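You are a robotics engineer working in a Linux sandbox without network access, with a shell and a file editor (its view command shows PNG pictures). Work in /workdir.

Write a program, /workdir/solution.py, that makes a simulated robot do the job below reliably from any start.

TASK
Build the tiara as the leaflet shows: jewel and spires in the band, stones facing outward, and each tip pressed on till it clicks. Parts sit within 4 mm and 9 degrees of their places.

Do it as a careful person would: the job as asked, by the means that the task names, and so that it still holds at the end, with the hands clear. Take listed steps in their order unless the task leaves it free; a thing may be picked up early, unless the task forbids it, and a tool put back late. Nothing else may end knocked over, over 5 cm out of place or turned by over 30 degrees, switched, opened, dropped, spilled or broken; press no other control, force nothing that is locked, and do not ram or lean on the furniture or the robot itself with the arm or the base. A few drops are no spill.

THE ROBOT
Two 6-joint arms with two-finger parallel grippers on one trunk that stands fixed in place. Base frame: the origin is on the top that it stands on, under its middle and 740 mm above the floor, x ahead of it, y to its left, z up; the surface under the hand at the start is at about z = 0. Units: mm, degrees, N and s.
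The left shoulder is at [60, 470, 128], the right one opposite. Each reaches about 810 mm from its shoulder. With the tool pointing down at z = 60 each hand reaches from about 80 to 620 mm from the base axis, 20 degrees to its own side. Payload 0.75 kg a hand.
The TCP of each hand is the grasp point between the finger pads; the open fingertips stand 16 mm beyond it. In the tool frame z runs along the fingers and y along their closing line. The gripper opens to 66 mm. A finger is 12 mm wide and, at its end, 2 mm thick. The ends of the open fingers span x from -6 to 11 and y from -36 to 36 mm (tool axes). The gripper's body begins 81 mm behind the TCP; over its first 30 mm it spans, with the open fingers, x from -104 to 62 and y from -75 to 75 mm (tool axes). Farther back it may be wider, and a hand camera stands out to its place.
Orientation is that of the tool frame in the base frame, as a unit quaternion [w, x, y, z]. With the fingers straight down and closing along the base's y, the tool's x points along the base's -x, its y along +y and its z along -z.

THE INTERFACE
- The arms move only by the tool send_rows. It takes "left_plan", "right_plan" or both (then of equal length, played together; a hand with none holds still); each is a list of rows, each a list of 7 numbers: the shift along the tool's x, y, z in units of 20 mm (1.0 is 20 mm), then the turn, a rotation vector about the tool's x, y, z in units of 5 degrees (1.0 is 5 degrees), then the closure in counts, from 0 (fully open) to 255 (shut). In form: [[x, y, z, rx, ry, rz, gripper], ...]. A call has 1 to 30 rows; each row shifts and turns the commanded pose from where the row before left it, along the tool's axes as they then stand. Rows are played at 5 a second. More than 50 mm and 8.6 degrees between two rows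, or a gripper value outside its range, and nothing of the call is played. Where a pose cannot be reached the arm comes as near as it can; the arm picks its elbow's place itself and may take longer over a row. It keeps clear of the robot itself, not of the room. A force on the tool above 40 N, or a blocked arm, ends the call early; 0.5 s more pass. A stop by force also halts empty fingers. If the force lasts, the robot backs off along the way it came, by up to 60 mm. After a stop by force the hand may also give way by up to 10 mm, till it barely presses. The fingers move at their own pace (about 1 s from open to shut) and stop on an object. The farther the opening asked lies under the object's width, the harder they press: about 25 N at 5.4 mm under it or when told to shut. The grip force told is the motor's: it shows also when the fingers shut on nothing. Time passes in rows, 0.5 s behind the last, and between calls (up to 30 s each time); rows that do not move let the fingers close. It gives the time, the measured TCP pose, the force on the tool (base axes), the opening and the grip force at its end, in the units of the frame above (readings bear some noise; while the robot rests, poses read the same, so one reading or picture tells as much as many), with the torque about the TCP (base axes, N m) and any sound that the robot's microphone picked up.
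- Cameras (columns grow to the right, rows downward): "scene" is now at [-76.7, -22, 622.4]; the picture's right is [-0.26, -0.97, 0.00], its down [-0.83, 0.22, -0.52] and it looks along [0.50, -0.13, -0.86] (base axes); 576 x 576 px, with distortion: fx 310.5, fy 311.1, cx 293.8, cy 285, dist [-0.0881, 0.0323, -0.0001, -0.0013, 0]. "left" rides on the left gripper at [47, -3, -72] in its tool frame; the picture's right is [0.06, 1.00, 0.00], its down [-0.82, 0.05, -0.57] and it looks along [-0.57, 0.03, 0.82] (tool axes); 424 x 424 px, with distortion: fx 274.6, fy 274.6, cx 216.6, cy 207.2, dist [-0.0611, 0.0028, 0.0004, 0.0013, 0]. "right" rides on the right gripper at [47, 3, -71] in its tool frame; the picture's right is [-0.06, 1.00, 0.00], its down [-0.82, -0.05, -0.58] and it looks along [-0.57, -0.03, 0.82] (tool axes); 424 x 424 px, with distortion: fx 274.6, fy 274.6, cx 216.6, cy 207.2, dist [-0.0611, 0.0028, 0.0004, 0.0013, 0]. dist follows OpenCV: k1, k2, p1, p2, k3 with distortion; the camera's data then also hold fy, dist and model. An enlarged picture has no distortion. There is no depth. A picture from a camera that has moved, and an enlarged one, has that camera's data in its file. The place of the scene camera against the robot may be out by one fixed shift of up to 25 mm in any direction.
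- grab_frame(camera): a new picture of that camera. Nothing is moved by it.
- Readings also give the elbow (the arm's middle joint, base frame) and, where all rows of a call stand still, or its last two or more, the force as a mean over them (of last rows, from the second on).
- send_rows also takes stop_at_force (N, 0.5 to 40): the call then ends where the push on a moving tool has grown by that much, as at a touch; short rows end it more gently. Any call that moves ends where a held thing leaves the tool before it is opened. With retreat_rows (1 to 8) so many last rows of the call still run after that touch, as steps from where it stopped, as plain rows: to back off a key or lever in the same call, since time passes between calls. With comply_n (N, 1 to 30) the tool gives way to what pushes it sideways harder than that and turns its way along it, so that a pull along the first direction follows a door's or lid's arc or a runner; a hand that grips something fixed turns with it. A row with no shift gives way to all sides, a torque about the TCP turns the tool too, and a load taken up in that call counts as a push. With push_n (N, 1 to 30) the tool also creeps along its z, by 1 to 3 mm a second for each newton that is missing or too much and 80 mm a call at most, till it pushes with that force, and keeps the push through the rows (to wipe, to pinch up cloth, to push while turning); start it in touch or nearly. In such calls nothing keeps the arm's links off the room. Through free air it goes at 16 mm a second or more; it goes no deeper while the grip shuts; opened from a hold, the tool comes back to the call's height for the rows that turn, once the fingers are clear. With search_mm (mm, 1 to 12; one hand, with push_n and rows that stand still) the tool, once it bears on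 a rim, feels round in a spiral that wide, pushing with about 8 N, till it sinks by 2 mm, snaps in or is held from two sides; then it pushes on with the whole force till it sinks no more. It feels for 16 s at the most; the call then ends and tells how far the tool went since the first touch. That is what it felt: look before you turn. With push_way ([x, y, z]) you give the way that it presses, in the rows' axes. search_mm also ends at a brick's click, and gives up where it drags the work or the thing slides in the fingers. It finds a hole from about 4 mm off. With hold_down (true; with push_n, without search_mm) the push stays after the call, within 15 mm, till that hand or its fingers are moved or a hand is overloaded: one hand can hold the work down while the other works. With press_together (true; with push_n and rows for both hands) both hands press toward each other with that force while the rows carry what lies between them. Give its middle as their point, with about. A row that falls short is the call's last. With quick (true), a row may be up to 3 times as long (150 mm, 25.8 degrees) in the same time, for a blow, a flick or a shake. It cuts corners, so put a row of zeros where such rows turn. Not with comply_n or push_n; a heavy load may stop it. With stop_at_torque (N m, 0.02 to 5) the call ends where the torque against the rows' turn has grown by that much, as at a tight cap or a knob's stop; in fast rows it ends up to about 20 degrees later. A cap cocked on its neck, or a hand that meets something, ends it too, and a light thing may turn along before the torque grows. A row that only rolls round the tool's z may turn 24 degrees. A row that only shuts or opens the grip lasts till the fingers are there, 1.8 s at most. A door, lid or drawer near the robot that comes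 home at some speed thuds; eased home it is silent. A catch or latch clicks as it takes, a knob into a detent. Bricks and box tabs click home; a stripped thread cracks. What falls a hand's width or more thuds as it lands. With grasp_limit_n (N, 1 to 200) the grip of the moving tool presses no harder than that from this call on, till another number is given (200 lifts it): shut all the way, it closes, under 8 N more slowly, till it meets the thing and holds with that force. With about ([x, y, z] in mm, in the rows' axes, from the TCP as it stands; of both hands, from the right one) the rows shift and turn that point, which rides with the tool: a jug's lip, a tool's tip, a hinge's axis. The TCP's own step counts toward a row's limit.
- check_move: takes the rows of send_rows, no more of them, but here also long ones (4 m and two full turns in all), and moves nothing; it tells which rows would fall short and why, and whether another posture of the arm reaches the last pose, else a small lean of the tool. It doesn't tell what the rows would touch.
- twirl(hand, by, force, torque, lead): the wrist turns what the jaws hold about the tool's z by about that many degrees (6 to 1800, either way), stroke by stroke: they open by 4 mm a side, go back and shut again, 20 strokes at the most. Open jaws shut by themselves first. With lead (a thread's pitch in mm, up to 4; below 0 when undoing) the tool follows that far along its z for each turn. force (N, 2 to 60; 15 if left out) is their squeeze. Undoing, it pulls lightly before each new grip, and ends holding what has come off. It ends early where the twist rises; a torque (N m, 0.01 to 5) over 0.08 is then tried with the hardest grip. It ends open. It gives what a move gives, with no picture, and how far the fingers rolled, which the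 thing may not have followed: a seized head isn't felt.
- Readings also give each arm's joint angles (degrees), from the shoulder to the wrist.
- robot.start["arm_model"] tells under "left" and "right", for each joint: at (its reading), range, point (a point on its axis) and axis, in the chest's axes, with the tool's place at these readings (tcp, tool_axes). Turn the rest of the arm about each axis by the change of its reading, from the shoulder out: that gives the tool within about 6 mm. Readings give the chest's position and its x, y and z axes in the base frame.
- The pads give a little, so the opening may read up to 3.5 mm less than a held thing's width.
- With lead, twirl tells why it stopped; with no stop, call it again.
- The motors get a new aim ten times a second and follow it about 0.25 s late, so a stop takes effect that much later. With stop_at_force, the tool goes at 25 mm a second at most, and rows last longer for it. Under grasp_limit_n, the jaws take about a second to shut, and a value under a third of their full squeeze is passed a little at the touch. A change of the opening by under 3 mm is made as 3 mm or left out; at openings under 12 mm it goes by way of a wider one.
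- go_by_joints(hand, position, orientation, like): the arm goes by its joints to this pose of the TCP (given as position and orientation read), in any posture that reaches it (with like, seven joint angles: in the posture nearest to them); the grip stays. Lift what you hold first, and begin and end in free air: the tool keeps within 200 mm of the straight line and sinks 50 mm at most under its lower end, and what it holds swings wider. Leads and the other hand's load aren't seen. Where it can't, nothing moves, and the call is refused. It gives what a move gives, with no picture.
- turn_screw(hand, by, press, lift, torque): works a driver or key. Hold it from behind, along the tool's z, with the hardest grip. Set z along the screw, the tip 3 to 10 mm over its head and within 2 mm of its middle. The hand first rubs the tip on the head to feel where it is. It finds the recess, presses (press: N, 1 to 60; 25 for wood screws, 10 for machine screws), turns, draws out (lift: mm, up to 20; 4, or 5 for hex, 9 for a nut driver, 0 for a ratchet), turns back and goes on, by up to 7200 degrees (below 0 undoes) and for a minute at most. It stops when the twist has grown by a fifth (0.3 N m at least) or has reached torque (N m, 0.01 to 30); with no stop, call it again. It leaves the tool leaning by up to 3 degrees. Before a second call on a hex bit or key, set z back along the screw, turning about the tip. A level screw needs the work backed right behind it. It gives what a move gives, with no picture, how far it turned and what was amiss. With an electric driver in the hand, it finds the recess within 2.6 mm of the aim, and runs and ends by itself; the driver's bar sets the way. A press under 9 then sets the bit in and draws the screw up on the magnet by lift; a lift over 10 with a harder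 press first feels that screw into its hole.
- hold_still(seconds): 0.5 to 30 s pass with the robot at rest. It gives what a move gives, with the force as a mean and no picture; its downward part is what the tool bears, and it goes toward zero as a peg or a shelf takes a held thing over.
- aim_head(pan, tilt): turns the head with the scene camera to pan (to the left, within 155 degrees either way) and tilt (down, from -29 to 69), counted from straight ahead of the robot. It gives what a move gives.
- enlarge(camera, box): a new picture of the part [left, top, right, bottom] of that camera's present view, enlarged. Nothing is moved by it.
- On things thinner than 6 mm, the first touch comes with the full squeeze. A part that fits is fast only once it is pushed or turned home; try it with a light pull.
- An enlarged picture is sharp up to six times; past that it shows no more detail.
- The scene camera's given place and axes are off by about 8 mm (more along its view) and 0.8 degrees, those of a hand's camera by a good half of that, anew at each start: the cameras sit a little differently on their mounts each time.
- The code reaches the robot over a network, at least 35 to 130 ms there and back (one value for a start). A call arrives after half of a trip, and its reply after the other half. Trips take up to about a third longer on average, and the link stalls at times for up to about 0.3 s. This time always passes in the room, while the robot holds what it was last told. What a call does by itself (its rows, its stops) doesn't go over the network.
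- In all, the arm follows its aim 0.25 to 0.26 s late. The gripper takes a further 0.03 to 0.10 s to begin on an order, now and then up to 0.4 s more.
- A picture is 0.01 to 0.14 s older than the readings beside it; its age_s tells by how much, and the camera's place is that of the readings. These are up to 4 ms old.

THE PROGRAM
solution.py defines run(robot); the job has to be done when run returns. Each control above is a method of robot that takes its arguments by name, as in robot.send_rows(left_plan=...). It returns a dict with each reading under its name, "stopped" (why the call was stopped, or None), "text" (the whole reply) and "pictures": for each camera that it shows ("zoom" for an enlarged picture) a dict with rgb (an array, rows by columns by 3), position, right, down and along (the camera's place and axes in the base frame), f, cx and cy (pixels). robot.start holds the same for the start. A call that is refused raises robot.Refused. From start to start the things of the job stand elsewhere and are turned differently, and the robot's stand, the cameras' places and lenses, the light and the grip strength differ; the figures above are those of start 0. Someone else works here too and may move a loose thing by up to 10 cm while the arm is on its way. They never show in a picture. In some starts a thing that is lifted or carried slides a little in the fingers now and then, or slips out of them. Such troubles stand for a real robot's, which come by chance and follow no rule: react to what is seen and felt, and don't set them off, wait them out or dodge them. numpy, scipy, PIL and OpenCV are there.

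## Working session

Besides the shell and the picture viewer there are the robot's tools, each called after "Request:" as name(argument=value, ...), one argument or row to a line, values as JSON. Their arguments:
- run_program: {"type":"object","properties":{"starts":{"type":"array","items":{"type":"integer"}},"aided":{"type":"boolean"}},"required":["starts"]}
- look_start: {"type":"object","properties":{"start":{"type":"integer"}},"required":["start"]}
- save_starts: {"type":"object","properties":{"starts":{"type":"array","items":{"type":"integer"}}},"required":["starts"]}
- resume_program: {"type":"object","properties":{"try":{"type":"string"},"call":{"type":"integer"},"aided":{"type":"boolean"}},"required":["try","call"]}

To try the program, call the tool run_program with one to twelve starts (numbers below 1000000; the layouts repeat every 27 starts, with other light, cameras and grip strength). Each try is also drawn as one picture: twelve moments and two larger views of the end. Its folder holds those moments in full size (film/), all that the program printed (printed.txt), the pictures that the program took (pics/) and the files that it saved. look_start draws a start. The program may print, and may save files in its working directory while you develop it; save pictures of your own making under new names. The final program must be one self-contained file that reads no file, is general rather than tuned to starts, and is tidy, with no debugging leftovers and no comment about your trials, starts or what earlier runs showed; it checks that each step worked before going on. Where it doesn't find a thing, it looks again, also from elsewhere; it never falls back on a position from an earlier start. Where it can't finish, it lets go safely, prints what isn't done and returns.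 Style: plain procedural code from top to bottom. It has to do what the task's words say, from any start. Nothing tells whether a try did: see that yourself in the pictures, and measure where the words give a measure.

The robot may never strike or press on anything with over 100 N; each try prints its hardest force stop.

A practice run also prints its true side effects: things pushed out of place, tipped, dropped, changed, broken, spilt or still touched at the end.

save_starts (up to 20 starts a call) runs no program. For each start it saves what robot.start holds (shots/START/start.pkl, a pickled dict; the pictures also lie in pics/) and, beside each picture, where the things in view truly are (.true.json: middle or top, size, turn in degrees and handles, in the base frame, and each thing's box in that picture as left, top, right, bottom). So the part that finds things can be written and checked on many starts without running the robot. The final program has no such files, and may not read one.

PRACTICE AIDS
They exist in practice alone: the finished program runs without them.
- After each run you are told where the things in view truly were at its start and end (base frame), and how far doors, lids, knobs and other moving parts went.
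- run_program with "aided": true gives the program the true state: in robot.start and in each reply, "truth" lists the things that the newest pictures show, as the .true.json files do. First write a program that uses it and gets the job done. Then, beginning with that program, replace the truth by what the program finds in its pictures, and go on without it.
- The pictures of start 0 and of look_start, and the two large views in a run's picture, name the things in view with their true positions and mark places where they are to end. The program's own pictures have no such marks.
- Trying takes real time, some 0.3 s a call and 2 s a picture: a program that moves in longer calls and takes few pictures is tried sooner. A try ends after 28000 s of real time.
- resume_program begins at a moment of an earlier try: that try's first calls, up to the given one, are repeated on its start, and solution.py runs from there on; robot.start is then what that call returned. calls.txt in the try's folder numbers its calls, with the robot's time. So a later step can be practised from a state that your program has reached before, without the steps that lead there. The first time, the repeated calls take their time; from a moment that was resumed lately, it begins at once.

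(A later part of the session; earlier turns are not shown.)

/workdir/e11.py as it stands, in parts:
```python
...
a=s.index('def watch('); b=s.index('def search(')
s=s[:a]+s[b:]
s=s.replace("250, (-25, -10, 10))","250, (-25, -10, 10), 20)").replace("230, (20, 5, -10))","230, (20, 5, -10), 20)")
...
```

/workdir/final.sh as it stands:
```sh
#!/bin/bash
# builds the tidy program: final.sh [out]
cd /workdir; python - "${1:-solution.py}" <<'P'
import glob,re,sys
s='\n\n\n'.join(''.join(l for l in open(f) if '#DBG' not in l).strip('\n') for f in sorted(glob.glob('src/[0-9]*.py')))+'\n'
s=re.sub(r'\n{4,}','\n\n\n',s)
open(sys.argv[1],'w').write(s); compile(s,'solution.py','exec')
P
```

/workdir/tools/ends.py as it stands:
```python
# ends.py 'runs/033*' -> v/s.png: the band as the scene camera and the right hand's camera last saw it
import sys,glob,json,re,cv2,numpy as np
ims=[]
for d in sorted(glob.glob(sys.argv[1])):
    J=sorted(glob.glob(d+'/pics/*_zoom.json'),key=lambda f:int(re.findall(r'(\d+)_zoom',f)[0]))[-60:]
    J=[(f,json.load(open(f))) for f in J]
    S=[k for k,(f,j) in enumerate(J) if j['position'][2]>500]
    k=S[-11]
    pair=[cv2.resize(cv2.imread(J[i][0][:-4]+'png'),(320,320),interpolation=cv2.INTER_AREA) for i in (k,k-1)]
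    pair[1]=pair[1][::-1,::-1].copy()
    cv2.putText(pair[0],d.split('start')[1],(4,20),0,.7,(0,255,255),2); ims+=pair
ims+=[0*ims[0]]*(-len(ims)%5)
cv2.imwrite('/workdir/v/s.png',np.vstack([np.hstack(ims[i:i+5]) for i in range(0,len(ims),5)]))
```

View /workdir/v/s.png

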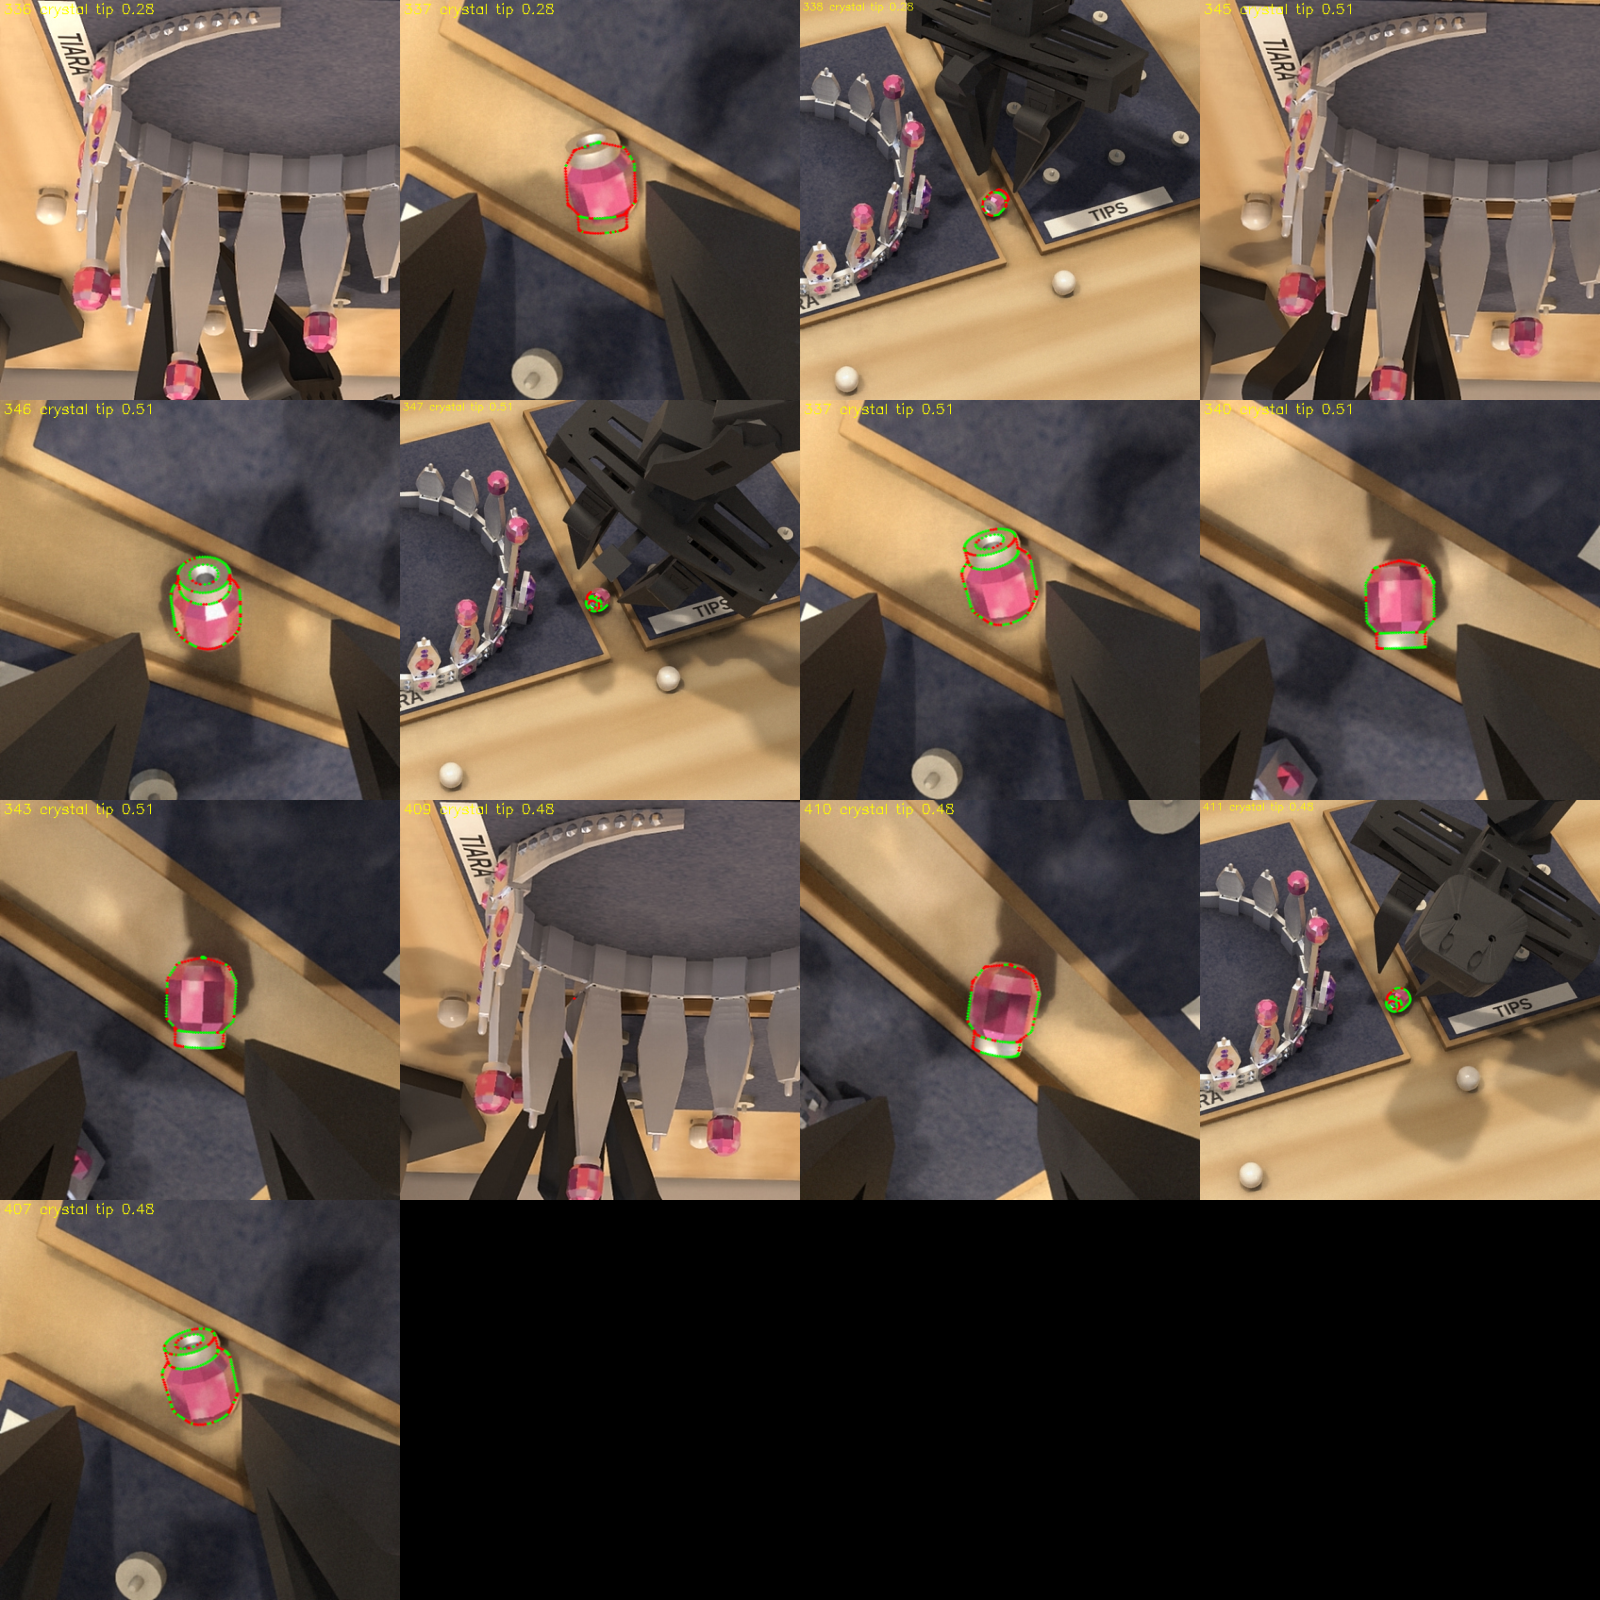

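```bash
cd /workdir; ./final.sh; python tools/lint.py solution.py; wc -l solution.py; grep -nE "DBG|note\(|open\(|pickle|truth|import " solution.py; awk 'length>120' solution.py | wc -l; grep -nE "^\s*#|  # " solution.py | cut -c1-150; sed -n 1,22p solution.py; cp solution.py final_043.py; cp -r src src_043
```

```text
2323 lines
attrs never read set()
undefined set()
2322 solution.py
5:from itertools import product
6:from types import SimpleNamespace as Record
8:import cv2
9:import numpy as np
10:from scipy.ndimage import gaussian_filter1d
11:from scipy.optimize import linear_sum_assignment
12:from scipy.sparse.csgraph import dijkstra
13:from scipy.spatial import ConvexHull, cKDTree
14:from scipy.spatial.transform import Rotation
0
24:# ---------------------------------------------------------------- geometry
100:# ---------------------------------------------------------------- shapes
101:# A shape is a set of convex solids. It keeps their planes, points along their edges (to find it in
102:# pictures), each with the two faces that meet there, and points all over it (to keep clear of it).
160:# ---------------------------------------------------------------- the kit and the hand
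161:# The jewel and the spires have their origin under the tab and their stones toward x. A tip has its
162:# origin under the collar. The band has its origin under the ring's centre and its front toward x.
231:# ---------------------------------------------------------------- arms
235:COMPLIANCE = np.array([0, 0.105, 0.105, 0.6, 0.37, 0])      # degrees for each N m
236:FRICTION = np.array([0.27, 0.21, 0.15, 0.11, 0.10, 0.29])   # degrees, without load
237:LOAD_FRICTION = np.array([0, 0.05, 0.05, 0.12, 0.08, 0])    # degrees for each N m
420:# ---------------------------------------------------------------- cameras
510:# ---------------------------------------------------------------- calibration
511:# One Kalman filter holds the places of the three mats, the scene camera's error and, for each arm,
512:# a small shift and turn at every joint, at the tool and at the camera. It is fed with the mats' edges.
671:# ---------------------------------------------------------------- finding a known shape by its edges
798:# ---------------------------------------------------------------- the room, and keeping clear of it
938:# ---------------------------------------------------------------- finding the loose parts
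1200:        if part.name == 'front jewel':      # its head looks the same after each eighth of a turn
1334:# ---------------------------------------------------------------- moving
1481:# ---------------------------------------------------------------- choosing grasps
1482:# A grasp is the tool's pose in the part's frame, with the opening on the way in, a merit of its own,
1483:# how much deeper the fingers may sink if the table lets them, and the limit of their squeeze in newtons.
1484:# Ease tells how well a pose of the tool suits fine work: it runs up to EASY, and below zero it won't do.
1490:BLIND_LEANS = (-15, -25, -35)      # at these a tip in the fingers hides the pin below it from the hand's camera
1767:# ---------------------------------------------------------------- getting ready
1769:# Views of the mats for each arm: mat, point on it, the tool's azimuth and lean.
1840:        cell.parts = [thing(SPIRES[0], holder.pose) for holder in free_holders(cell)]      # stand-ins, to keep clear of
1848:# ---------------------------------------------------------------- taking and putting down
1971:# ---------------------------------------------------------------- joining
1979:    if len(showing) == 1:      # one picture doesn't tell how far away the part's foot is
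2151:# ---------------------------------------------------------------- the job
"""Builds the tiara: jewel and spires go into the band, then the tips are pressed on.

Poses are 4x4 matrices in the base frame; lengths are in mm and angles in degrees.
"""
from itertools import product
from types import SimpleNamespace as Record

import cv2
import numpy as np
from scipy.ndimage import gaussian_filter1d
from scipy.optimize import linear_sum_assignment
from scipy.sparse.csgraph import dijkstra
from scipy.spatial import ConvexHull, cKDTree
from scipy.spatial.transform import Rotation

X, Y, Z = np.eye(3)
RAD = np.pi / 180


class Trouble(Exception):
    """A step that can't be completed."""
```

Request:
run_program(
  starts=[125,126,127,128,130,131,132,134,135,160],
)

```text
start 125: the program ran to its end; ended at 1532 s after 1191 calls; force stops 0; side effects: none; picture: runs/043_start125/film.png
truly, at the start (base frame, mm): tiara band middle [319.0, -165.0, 17.0], turned -90.0 degrees; front jewel middle [286.0, 74.0, 29.0], turned -91.0 degrees; shortest spire middle [287.0, -20.0, 33.0], turned -91.0 degrees; short spire middle [355.0, -21.0, 38.0], turned -91.0 degrees; medium spire middle [357.0, 73.0, 42.0], turned -91.0 degrees; tall spire middle [425.0, 71.0, 47.0], turned -91.0 degrees; tallest spire middle [292.0, 121.0, 53.0], turned -91.0 degrees; tall spire middle [426.0, 118.0, 47.0], turned -91.0 degrees; medium spire middle [356.0, 26.0, 42.0], turned -91.0 degrees; short spire middle [288.0, 27.0, 38.0], turned -91.0 degrees; shortest spire middle [358.0, 120.0, 33.0], turned -91.0 degrees; crystal tip middle [427.0, -273.0, 9.0], turned 66.0 degrees; pearl tip middle [199.0, -480.0, 8.0], turned 107.0 degrees; crystal tip middle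 [439.0, -492.0, 7.0], turned -146.0 degrees; pearl tip middle [397.0, -444.0, 16.0], turned 67.0 degrees; crystal tip middle [474.0, -168.0, 7.0], turned 45.0 degrees
truly, at the end (base frame, mm): tiara band middle [289.0, -158.0, 17.0], turned -61.0 degrees; front jewel middle [225.0, -193.0, 32.0], turned -61.0 degrees; shortest spire middle [261.0, -90.0, 36.0], turned -149.0 degrees; short spire middle [241.0, -109.0, 40.0], turned -127.0 degrees; medium spire middle [278.0, -221.0, 45.0], turned -17.0 degrees; tall spire middle [253.0, -209.0, 50.0], turned -40.0 degrees; tallest spire middle [236.0, -187.0, 56.0], turned -61.0 degrees; tall spire middle [227.0, -161.0, 50.0], turned -83.0 degrees; medium spire middle [229.0, -134.0, 45.0], turned -106.0 degrees; short spire middle [304.0, -224.0, 40.0], turned 5.0 degrees; shortest spire middle [331.0, -217.0, 36.0], turned 26.0 degrees; crystal tip middle [229.0, -134.0, 80.0], turned 10.0 degrees; pearl tip middle [241.0, -109.0, 70.0], turned 31.0 degrees; crystal tip middle [236.0, -187.0, 102.0], turned 156.0 degrees; pearl tip middle [253.0, -209.0, 89.0], turned 124.0 degrees; crystal tip middle [278.0, -221.0, 80.0], turned -44.0 degrees
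The tiara is built.

start 126: the program ran to its end; ended at 1362 s after 1187 calls; force stops 0; side effects: none; picture: runs/043_start126/film.png
truly, at the start (base frame, mm): tiara band middle [410.0, -155.0, 17.0], turned -76.0 degrees; front jewel middle [241.0, 80.0, 29.0], turned -92.0 degrees; shortest spire middle [240.0, -14.0, 33.0], turned -92.0 degrees; short spire middle [308.0, -17.0, 38.0], turned -92.0 degrees; medium spire middle [312.0, 77.0, 42.0], turned -92.0 degrees; tall spire middle [380.0, 74.0, 47.0], turned -92.0 degrees; tallest spire middle [248.0, 127.0, 53.0], turned -92.0 degrees; tall spire middle [382.0, 121.0, 47.0], turned -92.0 degrees; medium spire middle [310.0, 30.0, 42.0], turned -92.0 degrees; short spire middle [242.0, 33.0, 38.0], turned -92.0 degrees; shortest spire middle [314.0, 124.0, 33.0], turned -92.0 degrees; crystal tip middle [223.0, -318.0, 15.0], turned -178.0 degrees; pearl tip middle [182.0, -186.0, 8.0], turned -179.0 degrees; crystal tip middle [219.0, -458.0, 9.0], turned -73.0 degrees; pearl tip middle [378.0, -296.0, 16.0], turned -14.0 degrees; crystal tip middle [345.0, -308.0, 15.0], turned -119.0 degrees
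truly, at the end (base frame, mm): tiara band middle [287.0, -158.0, 17.0], turned -60.0 degrees; front jewel middle [224.0, -194.0, 32.0], turned -60.0 degrees; shortest spire middle [258.0, -91.0, 36.0], turned -148.0 degrees; short spire middle [238.0, -110.0, 40.0], turned -126.0 degrees; medium spire middle [277.0, -221.0, 45.0], turned -16.0 degrees; tall spire middle [252.0, -209.0, 50.0], turned -38.0 degrees; tallest spire middle [234.0, -188.0, 56.0], turned -60.0 degrees; tall spire middle [225.0, -162.0, 50.0], turned -82.0 degrees; medium spire middle [227.0, -135.0, 45.0], turned -104.0 degrees; short spire middle [303.0, -224.0, 40.0], turned 6.0 degrees; shortest spire middle [330.0, -216.0, 36.0], turned 27.0 degrees; crystal tip middle [258.0, -91.0, 62.0], turned 166.0 degrees; pearl tip middle [225.0, -162.0, 89.0], turned 167.0 degrees; crystal tip middle [227.0, -135.0, 80.0], turned 91.0 degrees; pearl tip middle [252.0, -209.0, 89.0], turned -16.0 degrees; crystal tip middle [330.0, -216.0, 62.0], turned -109.0 degrees
The tiara is built.

start 127: the program ran to its end; ended at 1537 s after 1245 calls; force stops 0; side effects: none; picture: runs/043_start127/film.png
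truly, at the start (base frame, mm): tiara band middle [282.0, -102.0, 17.0], turned -80.0 degrees; front jewel middle [123.0, 139.0, 29.0], turned -94.0 degrees; shortest spire middle [120.0, 45.0, 33.0], turned -94.0 degrees; short spire middle [188.0, 41.0, 38.0], turned -94.0 degrees; medium spire middle [194.0, 134.0, 42.0], turned -94.0 degrees; tall spire middle [262.0, 130.0, 47.0], turned -94.0 degrees; tallest spire middle [131.0, 186.0, 53.0], turned -94.0 degrees; tall spire middle [265.0, 177.0, 47.0], turned -94.0 degrees; medium spire middle [191.0, 87.0, 42.0], turned -94.0 degrees; short spire middle [123.0, 92.0, 38.0], turned -94.0 degrees; shortest spire middle [197.0, 181.0, 33.0], turned -94.0 degrees; crystal tip middle [130.0, -220.0, 7.0], turned -89.0 degrees; pearl tip middle [419.0, -267.0, 8.0], turned -71.0 degrees; crystal tip middle [119.0, -134.0, 7.0], turned -57.0 degrees; pearl tip middle [147.0, -269.0, 8.0], turned 71.0 degrees; crystal tip middle [241.0, -412.0, 7.0], turned 80.0 degrees
truly, at the end (base frame, mm): tiara band middle [262.0, -105.0, 17.0], turned -76.0 degrees; front jewel middle [191.0, -122.0, 32.0], turned -76.0 degrees; shortest spire middle [253.0, -33.0, 36.0], turned -164.0 degrees; short spire middle [260.0, -173.0, 40.0], turned -10.0 degrees; medium spire middle [210.0, -66.0, 45.0], turned -120.0 degrees; tall spire middle [214.0, -144.0, 50.0], turned -54.0 degrees; tallest spire middle [203.0, -120.0, 56.0], turned -76.0 degrees; tall spire middle [201.0, -92.0, 50.0], turned -100.0 degrees; medium spire middle [234.0, -163.0, 45.0], turned -31.0 degrees; short spire middle [228.0, -45.0, 40.0], turned -142.0 degrees; shortest spire middle [287.0, -172.0, 36.0], turned 12.0 degrees; crystal tip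 middle [203.0, -120.0, 102.0], turned 15.0 degrees; pearl tip middle [260.0, -173.0, 70.0], turned 122.0 degrees; crystal tip middle [253.0, -33.0, 62.0], turned -47.0 degrees; pearl tip middle [201.0, -92.0, 89.0], turned -155.0 degrees; crystal tip middle [210.0, -66.0, 80.0], turned 118.0 degrees
Setback: no free way for the right arm.
The tiara is built.

start 128: the program ran to its end; ended at 1560 s after 1335 calls; force stops 0; side effects: none; picture: runs/043_start128/film.png
truly, at the start (base frame, mm): tiara band middle [259.0, -89.0, 17.0], turned 180.0 degrees; front jewel middle [200.0, 122.0, 29.0], turned -89.0 degrees; shortest spire middle [206.0, 28.0, 33.0], turned -89.0 degrees; short spire middle [274.0, 30.0, 38.0], turned -89.0 degrees; medium spire middle [272.0, 123.0, 42.0], turned -89.0 degrees; tall spire middle [340.0, 125.0, 47.0], turned -89.0 degrees; tallest spire middle [204.0, 169.0, 53.0], turned -89.0 degrees; tall spire middle [338.0, 172.0, 47.0], turned -89.0 degrees; medium spire middle [273.0, 77.0, 42.0], turned -89.0 degrees; short spire middle [205.0, 75.0, 38.0], turned -89.0 degrees; shortest spire middle [270.0, 170.0, 33.0], turned -89.0 degrees; crystal tip middle [411.0, -186.0, 7.0], turned 103.0 degrees; pearl tip middle [402.0, -94.0, 8.0], turned 8.0 degrees; crystal tip middle [132.0, -356.0, 7.0], turned -143.0 degrees; pearl tip middle [297.0, -296.0, 16.0], turned 175.0 degrees; crystal tip middle [395.0, -412.0, 7.0], turned 4.0 degrees
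truly, at the end (base frame, mm): tiara band middle [242.0, -107.0, 17.0], turned -28.0 degrees; front jewel middle [208.0, -171.0, 32.0], turned -28.0 degrees; shortest spire middle [309.0, -134.0, 36.0], turned 60.0 degrees; short spire middle [291.0, -155.0, 40.0], turned 38.0 degrees; medium spire middle [267.0, -167.0, 45.0], turned 15.0 degrees; tall spire middle [240.0, -169.0, 50.0], turned -6.0 degrees; tallest spire middle [213.0, -161.0, 56.0], turned -29.0 degrees; tall spire middle [192.0, -143.0, 50.0], turned -50.0 degrees; medium spire middle [179.0, -119.0, 45.0], turned -72.0 degrees; short spire middle [176.0, -92.0, 40.0], turned -93.0 degrees; shortest spire middle [183.0, -65.0, 36.0], turned -116.0 degrees; crystal tip middle [267.0, -167.0, 80.0], turned -76.0 degrees; pearl tip middle [291.0, -155.0, 70.0], turned 84.0 degrees; crystal tip middle [183.0, -65.0, 62.0], turned -4.0 degrees; pearl tip middle [240.0, -169.0, 89.0], turned -170.0 degrees; crystal tip middle [179.0, -119.0, 80.0], turned -159.0 degrees
Setback: the pearl tip is not held as it was.
The tiara is built.

start 130: the program ran to its end; ended at 1469 s after 1234 calls; force stops 0; side effects: none; picture: runs/043_start130/film.png
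truly, at the start (base frame, mm): tiara band middle [250.0, -130.0, 17.0], turned -18.0 degrees; front jewel middle [195.0, 136.0, 29.0], turned -91.0 degrees; shortest spire middle [197.0, 42.0, 33.0], turned -91.0 degrees; short spire middle [265.0, 40.0, 38.0], turned -91.0 degrees; medium spire middle [266.0, 134.0, 42.0], turned -91.0 degrees; tall spire middle [334.0, 133.0, 47.0], turned -91.0 degrees; tallest spire middle [201.0, 183.0, 53.0], turned -91.0 degrees; tall spire middle [335.0, 180.0, 47.0], turned -91.0 degrees; medium spire middle [265.0, 87.0, 42.0], turned -91.0 degrees; short spire middle [198.0, 89.0, 38.0], turned -91.0 degrees; shortest spire middle [267.0, 181.0, 33.0], turned -91.0 degrees; crystal tip middle [258.0, -412.0, 7.0], turned 77.0 degrees; pearl tip middle [357.0, -438.0, 7.0], turned -171.0 degrees; crystal tip middle [421.0, -251.0, 7.0], turned -177.0 degrees; pearl tip middle [373.0, -439.0, 8.0], turned -128.0 degrees; crystal tip middle [294.0, -418.0, 7.0], turned -72.0 degrees
truly, at the end (base frame, mm): tiara band middle [264.0, -108.0, 17.0], turned -75.0 degrees; front jewel middle [193.0, -126.0, 32.0], turned -76.0 degrees; shortest spire middle [290.0, -175.0, 36.0], turned 13.0 degrees; short spire middle [263.0, -176.0, 40.0], turned -11.0 degrees; medium spire middle [212.0, -70.0, 45.0], turned -119.0 degrees; tall spire middle [217.0, -148.0, 50.0], turned -53.0 degrees; tallest spire middle [205.0, -123.0, 56.0], turned -75.0 degrees; tall spire middle [203.0, -96.0, 50.0], turned -97.0 degrees; medium spire middle [237.0, -166.0, 45.0], turned -31.0 degrees; short spire middle [229.0, -49.0, 40.0], turned -142.0 degrees; shortest spire middle [254.0, -36.0, 36.0], turned -164.0 degrees; crystal tip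 middle [237.0, -166.0, 80.0], turned 4.0 degrees; pearl tip middle [230.0, -49.0, 70.0], turned -150.0 degrees; crystal tip middle [205.0, -123.0, 102.0], turned 159.0 degrees; pearl tip middle [263.0, -176.0, 70.0], turned 25.0 degrees; crystal tip middle [212.0, -70.0, 80.0], turned -133.0 degrees
The tiara is built.

start 131: the program ran to its end; ended at 1378 s after 1213 calls; force stops 0; side effects: none; picture: runs/043_start131/film.png
truly, at the start (base frame, mm): tiara band middle [348.0, -158.0, 17.0], turned -113.0 degrees; front jewel middle [230.0, 79.0, 29.0], turned -89.0 degrees; shortest spire middle [235.0, -15.0, 33.0], turned -89.0 degrees; short spire middle [303.0, -14.0, 38.0], turned -89.0 degrees; medium spire middle [302.0, 80.0, 42.0], turned -89.0 degrees; tall spire middle [370.0, 81.0, 47.0], turned -89.0 degrees; tallest spire middle [235.0, 126.0, 53.0], turned -89.0 degrees; tall spire middle [369.0, 128.0, 47.0], turned -89.0 degrees; medium spire middle [302.0, 33.0, 42.0], turned -89.0 degrees; short spire middle [234.0, 32.0, 38.0], turned -89.0 degrees; shortest spire middle [301.0, 127.0, 33.0], turned -89.0 degrees; crystal tip middle [192.0, -315.0, 7.0], turned 8.0 degrees; pearl tip middle [309.0, -469.0, 7.0], turned 9.0 degrees; crystal tip middle [345.0, -383.0, 15.0], turned 120.0 degrees; pearl tip middle [449.0, -318.0, 8.0], turned 17.0 degrees; crystal tip middle [465.0, -407.0, 7.0], turned -119.0 degrees
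truly, at the end (base frame, mm): tiara band middle [311.0, -158.0, 17.0], turned -61.0 degrees; front jewel middle [247.0, -193.0, 32.0], turned -62.0 degrees; shortest spire middle [284.0, -91.0, 36.0], turned -149.0 degrees; short spire middle [263.0, -110.0, 40.0], turned -128.0 degrees; medium spire middle [251.0, -134.0, 45.0], turned -106.0 degrees; tall spire middle [275.0, -208.0, 50.0], turned -39.0 degrees; tallest spire middle [258.0, -187.0, 56.0], turned -62.0 degrees; tall spire middle [249.0, -161.0, 50.0], turned -83.0 degrees; medium spire middle [299.0, -221.0, 45.0], turned -17.0 degrees; short spire middle [326.0, -225.0, 40.0], turned 5.0 degrees; shortest spire middle [353.0, -217.0, 36.0], turned 26.0 degrees; crystal tip middle [353.0, -217.0, 62.0], turned -110.0 degrees; pearl tip middle [326.0, -225.0, 70.0], turned 175.0 degrees; crystal tip middle [258.0, -187.0, 102.0], turned 121.0 degrees; pearl tip middle [263.0, -109.0, 70.0], turned 152.0 degrees; crystal tip middle [251.0, -134.0, 80.0], turned 150.0 degrees
The tiara is built.

start 132: the program ran to its end; ended at 1469 s after 1216 calls; force stops 0; side effects: none; picture: runs/043_start132/film.png
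truly, at the start (base frame, mm): tiara band middle [338.0, -114.0, 17.0], turned -88.0 degrees; front jewel middle [280.0, 137.0, 29.0], turned -93.0 degrees; shortest spire middle [279.0, 42.0, 33.0], turned -93.0 degrees; short spire middle [347.0, 39.0, 38.0], turned -93.0 degrees; medium spire middle [352.0, 133.0, 42.0], turned -93.0 degrees; tall spire middle [419.0, 130.0, 47.0], turned -93.0 degrees; tallest spire middle [287.0, 183.0, 53.0], turned -93.0 degrees; tall spire middle [422.0, 177.0, 47.0], turned -93.0 degrees; medium spire middle [349.0, 86.0, 42.0], turned -93.0 degrees; short spire middle [281.0, 89.0, 38.0], turned -93.0 degrees; shortest spire middle [354.0, 180.0, 33.0], turned -93.0 degrees; crystal tip middle [442.0, -138.0, 15.0], turned 8.0 degrees; pearl tip middle [354.0, -304.0, 16.0], turned -135.0 degrees; crystal tip middle [438.0, -252.0, 7.0], turned -105.0 degrees; pearl tip middle [348.0, -416.0, 8.0], turned 7.0 degrees; crystal tip middle [407.0, -318.0, 15.0], turned -16.0 degrees
truly, at the end (base frame, mm): tiara band middle [307.0, -108.0, 17.0], turned -45.0 degrees; front jewel middle [256.0, -160.0, 32.0], turned -45.0 degrees; shortest spire middle [363.0, -153.0, 36.0], turned 43.0 degrees; short spire middle [340.0, -168.0, 40.0], turned 21.0 degrees; medium spire middle [242.0, -102.0, 45.0], turned -89.0 degrees; tall spire middle [286.0, -167.0, 50.0], turned -23.0 degrees; tallest spire middle [264.0, -152.0, 56.0], turned -45.0 degrees; tall spire middle [248.0, -128.0, 50.0], turned -67.0 degrees; medium spire middle [313.0, -172.0, 45.0], turned -2.0 degrees; short spire middle [247.0, -75.0, 40.0], turned -112.0 degrees; shortest spire middle [261.0, -51.0, 36.0], turned -133.0 degrees; crystal tip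 middle [264.0, -152.0, 102.0], turned 166.0 degrees; pearl tip middle [286.0, -167.0, 89.0], turned -135.0 degrees; crystal tip middle [261.0, -51.0, 62.0], turned 134.0 degrees; pearl tip middle [247.0, -75.0, 70.0], turned -159.0 degrees; crystal tip middle [363.0, -153.0, 62.0], turned -72.0 degrees
The tiara is built.

start 134: the program ran to its end; ended at 1543 s after 1245 calls; force stops 0; side effects: none; picture: runs/043_start134/film.png
truly, at the start (base frame, mm): tiara band middle [293.0, -111.0, 17.0], turned -114.0 degrees; front jewel middle [141.0, 140.0, 29.0], turned -88.0 degrees; shortest spire middle [146.0, 46.0, 33.0], turned -88.0 degrees; short spire middle [214.0, 48.0, 38.0], turned -88.0 degrees; medium spire middle [212.0, 142.0, 42.0], turned -88.0 degrees; tall spire middle [280.0, 144.0, 47.0], turned -88.0 degrees; tallest spire middle [144.0, 187.0, 53.0], turned -88.0 degrees; tall spire middle [279.0, 191.0, 47.0], turned -88.0 degrees; medium spire middle [213.0, 95.0, 42.0], turned -88.0 degrees; short spire middle [145.0, 93.0, 38.0], turned -88.0 degrees; shortest spire middle [211.0, 189.0, 33.0], turned -88.0 degrees; crystal tip middle [190.0, -436.0, 7.0], turned 160.0 degrees; pearl tip middle [396.0, -381.0, 8.0], turned -155.0 degrees; crystal tip middle [264.0, -430.0, 7.0], turned -87.0 degrees; pearl tip middle [367.0, -422.0, 8.0], turned -59.0 degrees; crystal tip middle [115.0, -262.0, 7.0], turned 162.0 degrees
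truly, at the end (base frame, mm): tiara band middle [263.0, -109.0, 17.0], turned -75.0 degrees; front jewel middle [193.0, -128.0, 32.0], turned -75.0 degrees; shortest spire middle [289.0, -177.0, 36.0], turned 12.0 degrees; short spire middle [262.0, -177.0, 40.0], turned -9.0 degrees; medium spire middle [210.0, -72.0, 45.0], turned -119.0 degrees; tall spire middle [215.0, -150.0, 50.0], turned -53.0 degrees; tallest spire middle [204.0, -125.0, 56.0], turned -75.0 degrees; tall spire middle [202.0, -98.0, 50.0], turned -97.0 degrees; medium spire middle [237.0, -168.0, 45.0], turned -31.0 degrees; short spire middle [228.0, -50.0, 40.0], turned -142.0 degrees; shortest spire middle [253.0, -38.0, 36.0], turned -162.0 degrees; crystal tip middle [253.0, -38.0, 62.0], turned 26.0 degrees; pearl tip middle [202.0, -98.0, 89.0], turned 15.0 degrees; crystal tip middle [210.0, -72.0, 80.0], turned -17.0 degrees; pearl tip middle [228.0, -50.0, 70.0], turned -58.0 degrees; crystal tip middle [237.0, -168.0, 80.0], turned 1.0 degrees
The tiara is built.

start 135: the program ran to its end; ended at 1495 s after 1311 calls; force stops 0; side effects: none; picture: runs/043_start135/film.png
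truly, at the start (base frame, mm): tiara band middle [391.0, -130.0, 17.0], turned -169.0 degrees; front jewel middle [256.0, 131.0, 29.0], turned -92.0 degrees; shortest spire middle [256.0, 37.0, 33.0], turned -92.0 degrees; short spire middle [324.0, 35.0, 38.0], turned -92.0 degrees; medium spire middle [328.0, 129.0, 42.0], turned -92.0 degrees; tall spire middle [396.0, 127.0, 47.0], turned -92.0 degrees; tallest spire middle [263.0, 178.0, 53.0], turned -92.0 degrees; tall spire middle [397.0, 174.0, 47.0], turned -92.0 degrees; medium spire middle [326.0, 82.0, 42.0], turned -92.0 degrees; short spire middle [258.0, 84.0, 38.0], turned -92.0 degrees; shortest spire middle [329.0, 176.0, 33.0], turned -92.0 degrees; crystal tip middle [352.0, -433.0, 7.0], turned 142.0 degrees; crystal tip middle [350.0, -342.0, 15.0], turned -50.0 degrees; pearl tip middle [359.0, -396.0, 16.0], turned -62.0 degrees; crystal tip middle [195.0, -177.0, 15.0], turned -123.0 degrees; pearl tip middle [225.0, -110.0, 16.0], turned -4.0 degrees
truly, at the end (base frame, mm): tiara band middle [266.0, -107.0, 17.0], turned -60.0 degrees; front jewel middle [202.0, -143.0, 32.0], turned -60.0 degrees; shortest spire middle [309.0, -164.0, 36.0], turned 28.0 degrees; short spire middle [217.0, -59.0, 40.0], turned -125.0 degrees; medium spire middle [205.0, -84.0, 45.0], turned -104.0 degrees; tall spire middle [230.0, -158.0, 50.0], turned -37.0 degrees; tallest spire middle [212.0, -137.0, 56.0], turned -60.0 degrees; tall spire middle [204.0, -111.0, 50.0], turned -81.0 degrees; medium spire middle [255.0, -170.0, 45.0], turned -16.0 degrees; short spire middle [282.0, -173.0, 40.0], turned 6.0 degrees; shortest spire middle [237.0, -40.0, 36.0], turned -150.0 degrees; crystal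 tip middle [212.0, -137.0, 102.0], turned 0.0 degrees; pearl tip middle [230.0, -158.0, 89.0], turned -56.0 degrees; crystal tip middle [237.0, -40.0, 62.0], turned -37.0 degrees; pearl tip middle [217.0, -59.0, 70.0], turned -64.0 degrees; crystal tip middle [255.0, -170.0, 80.0], turned -63.0 degrees
Setback: the pearl tip is not where it was.
The tiara is built.

start 160: the program ran to its end; ended at 1469 s after 1237 calls; force stops 0; side effects: none; picture: runs/043_start160/film.png
truly, at the start (base frame, mm): tiara band middle [319.0, -165.0, 17.0], turned -90.0 degrees; front jewel middle [318.0, 76.0, 29.0], turned -92.0 degrees; shortest spire middle [318.0, -18.0, 33.0], turned -92.0 degrees; short spire middle [386.0, -21.0, 38.0], turned -92.0 degrees; medium spire middle [389.0, 73.0, 42.0], turned -92.0 degrees; tall spire middle [457.0, 71.0, 47.0], turned -92.0 degrees; tallest spire middle [324.0, 122.0, 53.0], turned -92.0 degrees; tall spire middle [458.0, 118.0, 47.0], turned -92.0 degrees; medium spire middle [387.0, 26.0, 42.0], turned -92.0 degrees; short spire middle [319.0, 29.0, 38.0], turned -92.0 degrees; shortest spire middle [390.0, 120.0, 33.0], turned -92.0 degrees; crystal tip middle [418.0, -400.0, 15.0], turned -23.0 degrees; pearl tip middle [289.0, -495.0, 8.0], turned 93.0 degrees; crystal tip middle [196.0, -420.0, 7.0], turned 91.0 degrees; pearl tip middle [190.0, -193.0, 8.0], turned -132.0 degrees; crystal tip middle [424.0, -468.0, 7.0], turned 10.0 degrees
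truly, at the end (base frame, mm): tiara band middle [292.0, -161.0, 17.0], turned -32.0 degrees; front jewel middle [255.0, -223.0, 32.0], turned -32.0 degrees; shortest spire middle [358.0, -191.0, 36.0], turned 56.0 degrees; short spire middle [227.0, -143.0, 40.0], turned -98.0 degrees; medium spire middle [229.0, -170.0, 45.0], turned -75.0 degrees; tall spire middle [286.0, -223.0, 50.0], turned -9.0 degrees; tallest spire middle [261.0, -213.0, 56.0], turned -31.0 degrees; tall spire middle [240.0, -194.0, 50.0], turned -53.0 degrees; medium spire middle [314.0, -222.0, 45.0], turned 12.0 degrees; short spire middle [339.0, -211.0, 40.0], turned 36.0 degrees; shortest spire middle [235.0, -116.0, 36.0], turned -119.0 degrees; crystal tip middle [358.0, -191.0, 62.0], turned -135.0 degrees; pearl tip middle [339.0, -211.0, 70.0], turned 124.0 degrees; crystal tip middle [235.0, -116.0, 62.0], turned 164.0 degrees; pearl tip middle [286.0, -223.0, 89.0], turned 49.0 degrees; crystal tip middle [261.0, -213.0, 102.0], turned 132.0 degrees
Setback: the fingers missed the crystal tip.
The tiara is built.
```

```bash
cd /workdir; export OMP_NUM_THREADS=1; python tools/ends.py 'runs/043*'; cmp solution.py final_043.py && echo same; for s in 127 128 135 160; do echo $s; wc -l runs/043_start$s/calls.txt; done; sed -n 1,3p runs/043_start128/calls.txt | cut -c1-200; ls runs/043_start128 runs/043_start128/film; ls runs/043_start128/pics | wc -l
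```

```text
same
127
1245 runs/043_start127/calls.txt
128
1335 runs/043_start128/calls.txt
135
1311 runs/043_start135/calls.txt
160
1237 runs/043_start160/calls.txt
1 5.2 s send_rows
2 8.8 s send_rows
3 8.9 s enlarge
runs/043_start128:
calls.txt
film
film.png
pics
printed.txt
solution.py

runs/043_start128/film:
00_0s.png
01_37s.png
02_91s.png
03_164s.png
04_233s.png
05_371s.png
06_520s.png
07_801s.png
08_938s.png
09_1102s.png
10_1357s.png
11_1560s.png
1184
```

View /workdir/v/s.png

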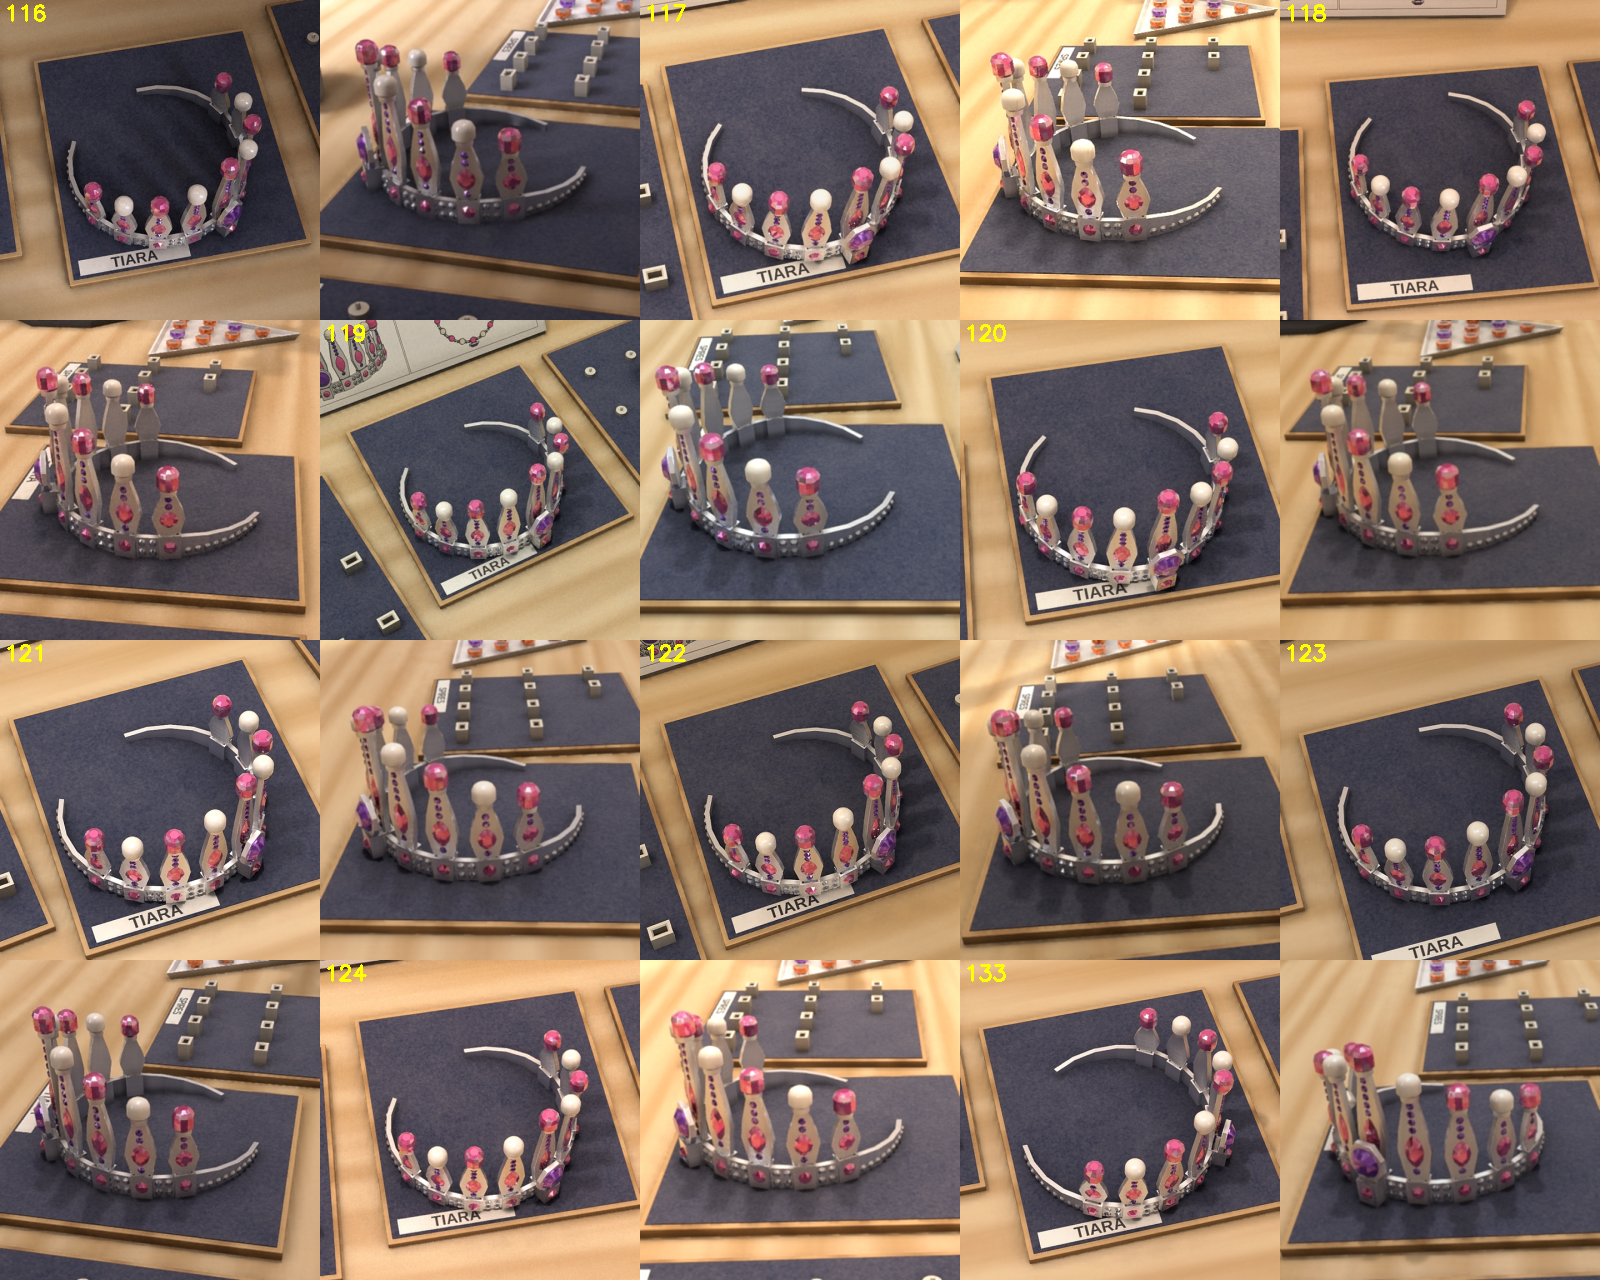

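```bash
cd /workdir; cat > t67.py <<'E'
import numpy as np
# band x y turn | jewel and spires: k x y z turn | tips: x y z
R={125:("289 -158 -61","225 -193 32 -61;261 -90 36 -149;241 -109 40 -127;278 -221 45 -17;253 -209 50 -40;236 -187 56 -61;227 -161 50 -83;229 -134 45 -106;304 -224 40 5;331 -217 36 26","229 -134 80;241 -109 70;236 -187 102;253 -209 89;278 -221 80"),
126:("287 -158 -60","224 -194 32 -60;258 -91 36 -148;238 -110 40 -126;277 -221 45 -16;252 -209 50 -38;234 -188 56 -60;225 -162 50 -82;227 -135 45 -104;303 -224 40 6;330 -216 36 27","258 -91 62;225 -162 89;227 -135 80;252 -209 89;330 -216 62"),
127:("262 -105 -76","191 -122 32 -76;253 -33 36 -164;260 -173 40 -10;210 -66 45 -120;214 -144 50 -54;203 -120 56 -76;201 -92 50 -100;234 -163 45 -31;228 -45 40 -142;287 -172 36 12","203 -120 102;260 -173 70;253 -33 62;201 -92 89;210 -66 80"),
128:("242 -107 -28","208 -171 32 -28;309 -134 36 60;291 -155 40 38;267 -167 45 15;240 -169 50 -6;213 -161 56 -29;192 -143 50 -50;179 -119 45 -72;176 -92 40 -93;183 -65 36 -116","267 -167 80;291 -155 70;183 -65 62;240 -169 89;179 -119 80"),
130:("264 -108 -75","193 -126 32 -76;290 -175 36 13;263 -176 40 -11;212 -70 45 -119;217 -148 50 -53;205 -123 56 -75;203 -96 50 -97;237 -166 45 -31;229 -49 40 -142;254 -36 36 -164","237 -166 80;230 -49 70;205 -123 102;263 -176 70;212 -70 80"),
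131:("311 -158 -61","247 -193 32 -62;284 -91 36 -149;263 -110 40 -128;251 -134 45 -106;275 -208 50 -39;258 -187 56 -62;249 -161 50 -83;299 -221 45 -17;326 -225 40 5;353 -217 36 26","353 -217 62;326 -225 70;258 -187 102;263 -109 70;251 -134 80"),
132:("307 -108 -45","256 -160 32 -45;363 -153 36 43;340 -168 40 21;242 -102 45 -89;286 -167 50 -23;264 -152 56 -45;248 -128 50 -67;313 -172 45 -2;247 -75 40 -112;261 -51 36 -133","264 -152 102;286 -167 89;261 -51 62;247 -75 70;363 -153 62"),
134:("263 -109 -75","193 -128 32 -75;289 -177 36 12;262 -177 40 -9;210 -72 45 -119;215 -150 50 -53;204 -125 56 -75;202 -98 50 -97;237 -168 45 -31;228 -50 40 -142;253 -38 36 -162","253 -38 62;202 -98 89;210 -72 80;228 -50 70;237 -168 80"),
135:("266 -107 -60","202 -143 32 -60;309 -164 36 28;217 -59 40 -125;205 -84 45 -104;230 -158 50 -37;212 -137 56 -60;204 -111 50 -81;255 -170 45 -16;282 -173 40 6;237 -40 36 -150","212 -137 102;230 -158 89;237 -40 62;217 -59 70;255 -170 80"),
160:("292 -161 -32","255 -223 32 -32;358 -191 36 56;227 -143 40 -98;229 -170 45 -75;286 -223 50 -9;261 -213 56 -31;240 -194 50 -53;314 -222 45 12;339 -211 40 36;235 -116 36 -119","358 -191 62;339 -211 70;235 -116 62;286 -223 89;261 -213 102")}
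h=lambda a:np.array([np.cos(np.radians(a)),np.sin(np.radians(a))]); w=lambda a:(a+180)%360-180
for s,(b,p,t) in R.items():
    b=np.array(b.split(),float); P=np.array([x.split() for x in p.split(';')],float); T=np.array([x.split() for x in t.split(';')],float)
    f=b[2]-90; c=b[:2]-11.3*h(f); e=[];a=[]
    for i,q in enumerate(P):
        k=round(w(q[3]-b[2])/22); assert i==0 or q[2]==[56,50,45,40,36][abs(k)]
        e.append(np.linalg.norm(q[:2]-c-(84 if i==0 else 72.5)*h(f+22*k))); a.append(abs(w(q[3]-b[2]-22*k)))
    for q in T:
        k=round(w(np.degrees(np.arctan2(*(q[:2]-c)[::-1]))-f)/22); assert q[2]==[102,89,80,70,62][abs(k)]
        e.append(np.linalg.norm(q[:2]-c-72*h(f+22*k)))
    print(s,'worst %.1f mm %.0f deg'%(max(e),max(a)))
E
python t67.py; awk '{print $1,$2,$4}' runs/043_start128/calls.txt | awk '$3=="aim_head"{printf "%s(%d) ",$1,$2}' | tail -c 900; echo; ls runs/043_start128/pics | tail -3; grep -ci "click\|snap\|thud" runs/043_start128/calls.txt
```

```text
125 worst 1.4 mm 1 deg
126 worst 1.4 mm 1 deg
127 worst 1.6 mm 2 deg
128 worst 1.4 mm 1 deg
130 worst 1.4 mm 2 deg
131 worst 1.4 mm 1 deg
132 worst 1.4 mm 1 deg
134 worst 1.3 mm 1 deg
135 worst 1.6 mm 2 deg
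160 worst 1.9 mm 2 deg

996_zoom.png
997_zoom.json
997_zoom.png
0
```

```bash
cd /workdir; export OMP_NUM_THREADS=1; python - <<'E'
L=[l.split() for l in open('runs/043_start128/calls.txt')]
run=0; out=[]
for l in L:
    if l[3]=='enlarge': run+=1
    else:
        if run>=12: out.append((int(l[0])-run,run,l[1]))
        run=0
print(out, run, set(l[3] for l in L))
E
ls runs/043_start128/pics | sed 's/_.*//' | sort -n | uniq | tail -1
```

```text
[(62, 53, '137.4'), (590, 55, '771.2'), (1011, 55, '1280.8')] 52 {'enlarge', 'go_by_joints', 'send_rows'}
1395
```

```bash
cd /workdir; export OMP_NUM_THREADS=1; sed -n 965,1012p runs/043_start128/calls.txt | awk '{printf "%s:%s ",$1,substr($4,1,4)}'; echo; python - <<'E'
import glob,cv2,numpy as np,os
fs=sorted(glob.glob('runs/043_start128/pics/*_zoom.png'),key=lambda f:int(os.path.basename(f).split('_')[0]))
L=[l.split() for l in open('runs/043_start128/calls.txt')]
E=[int(l[0]) for l in L if l[3]=='enlarge']
print(len(fs),len(E))
i=E.index(1011)
ims=[]
for k in list(range(i-15,i))+[i+3,i+4,i+5]:
    im=cv2.resize(cv2.imread(fs[k]),(260,260),interpolation=cv2.INTER_AREA); cv2.putText(im,str(E[k]),(4,16),0,.55,(0,255,255),2); ims.append(im)
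cv2.imwrite('v/s.png',np.vstack([np.hstack(ims[j:j+6]) for j in range(0,18,6)]))
E
```

```text
965:send 966:enla 967:enla 968:enla 969:send 970:send 971:send 972:send 973:send 974:send 975:send 976:go_b 977:send 978:send 979:enla 980:enla 981:enla 982:send 983:send 984:send 985:send 986:enla 987:enla 988:enla 989:send 990:send 991:send 992:send 993:send 994:enla 995:enla 996:enla 997:send 998:enla 999:enla 1000:enla 1001:go_b 1002:send 1003:send 1004:send 1005:send 1006:send 1007:go_b 1008:send 1009:send 1010:send 1011:enla 1012:enla 
589 589
```

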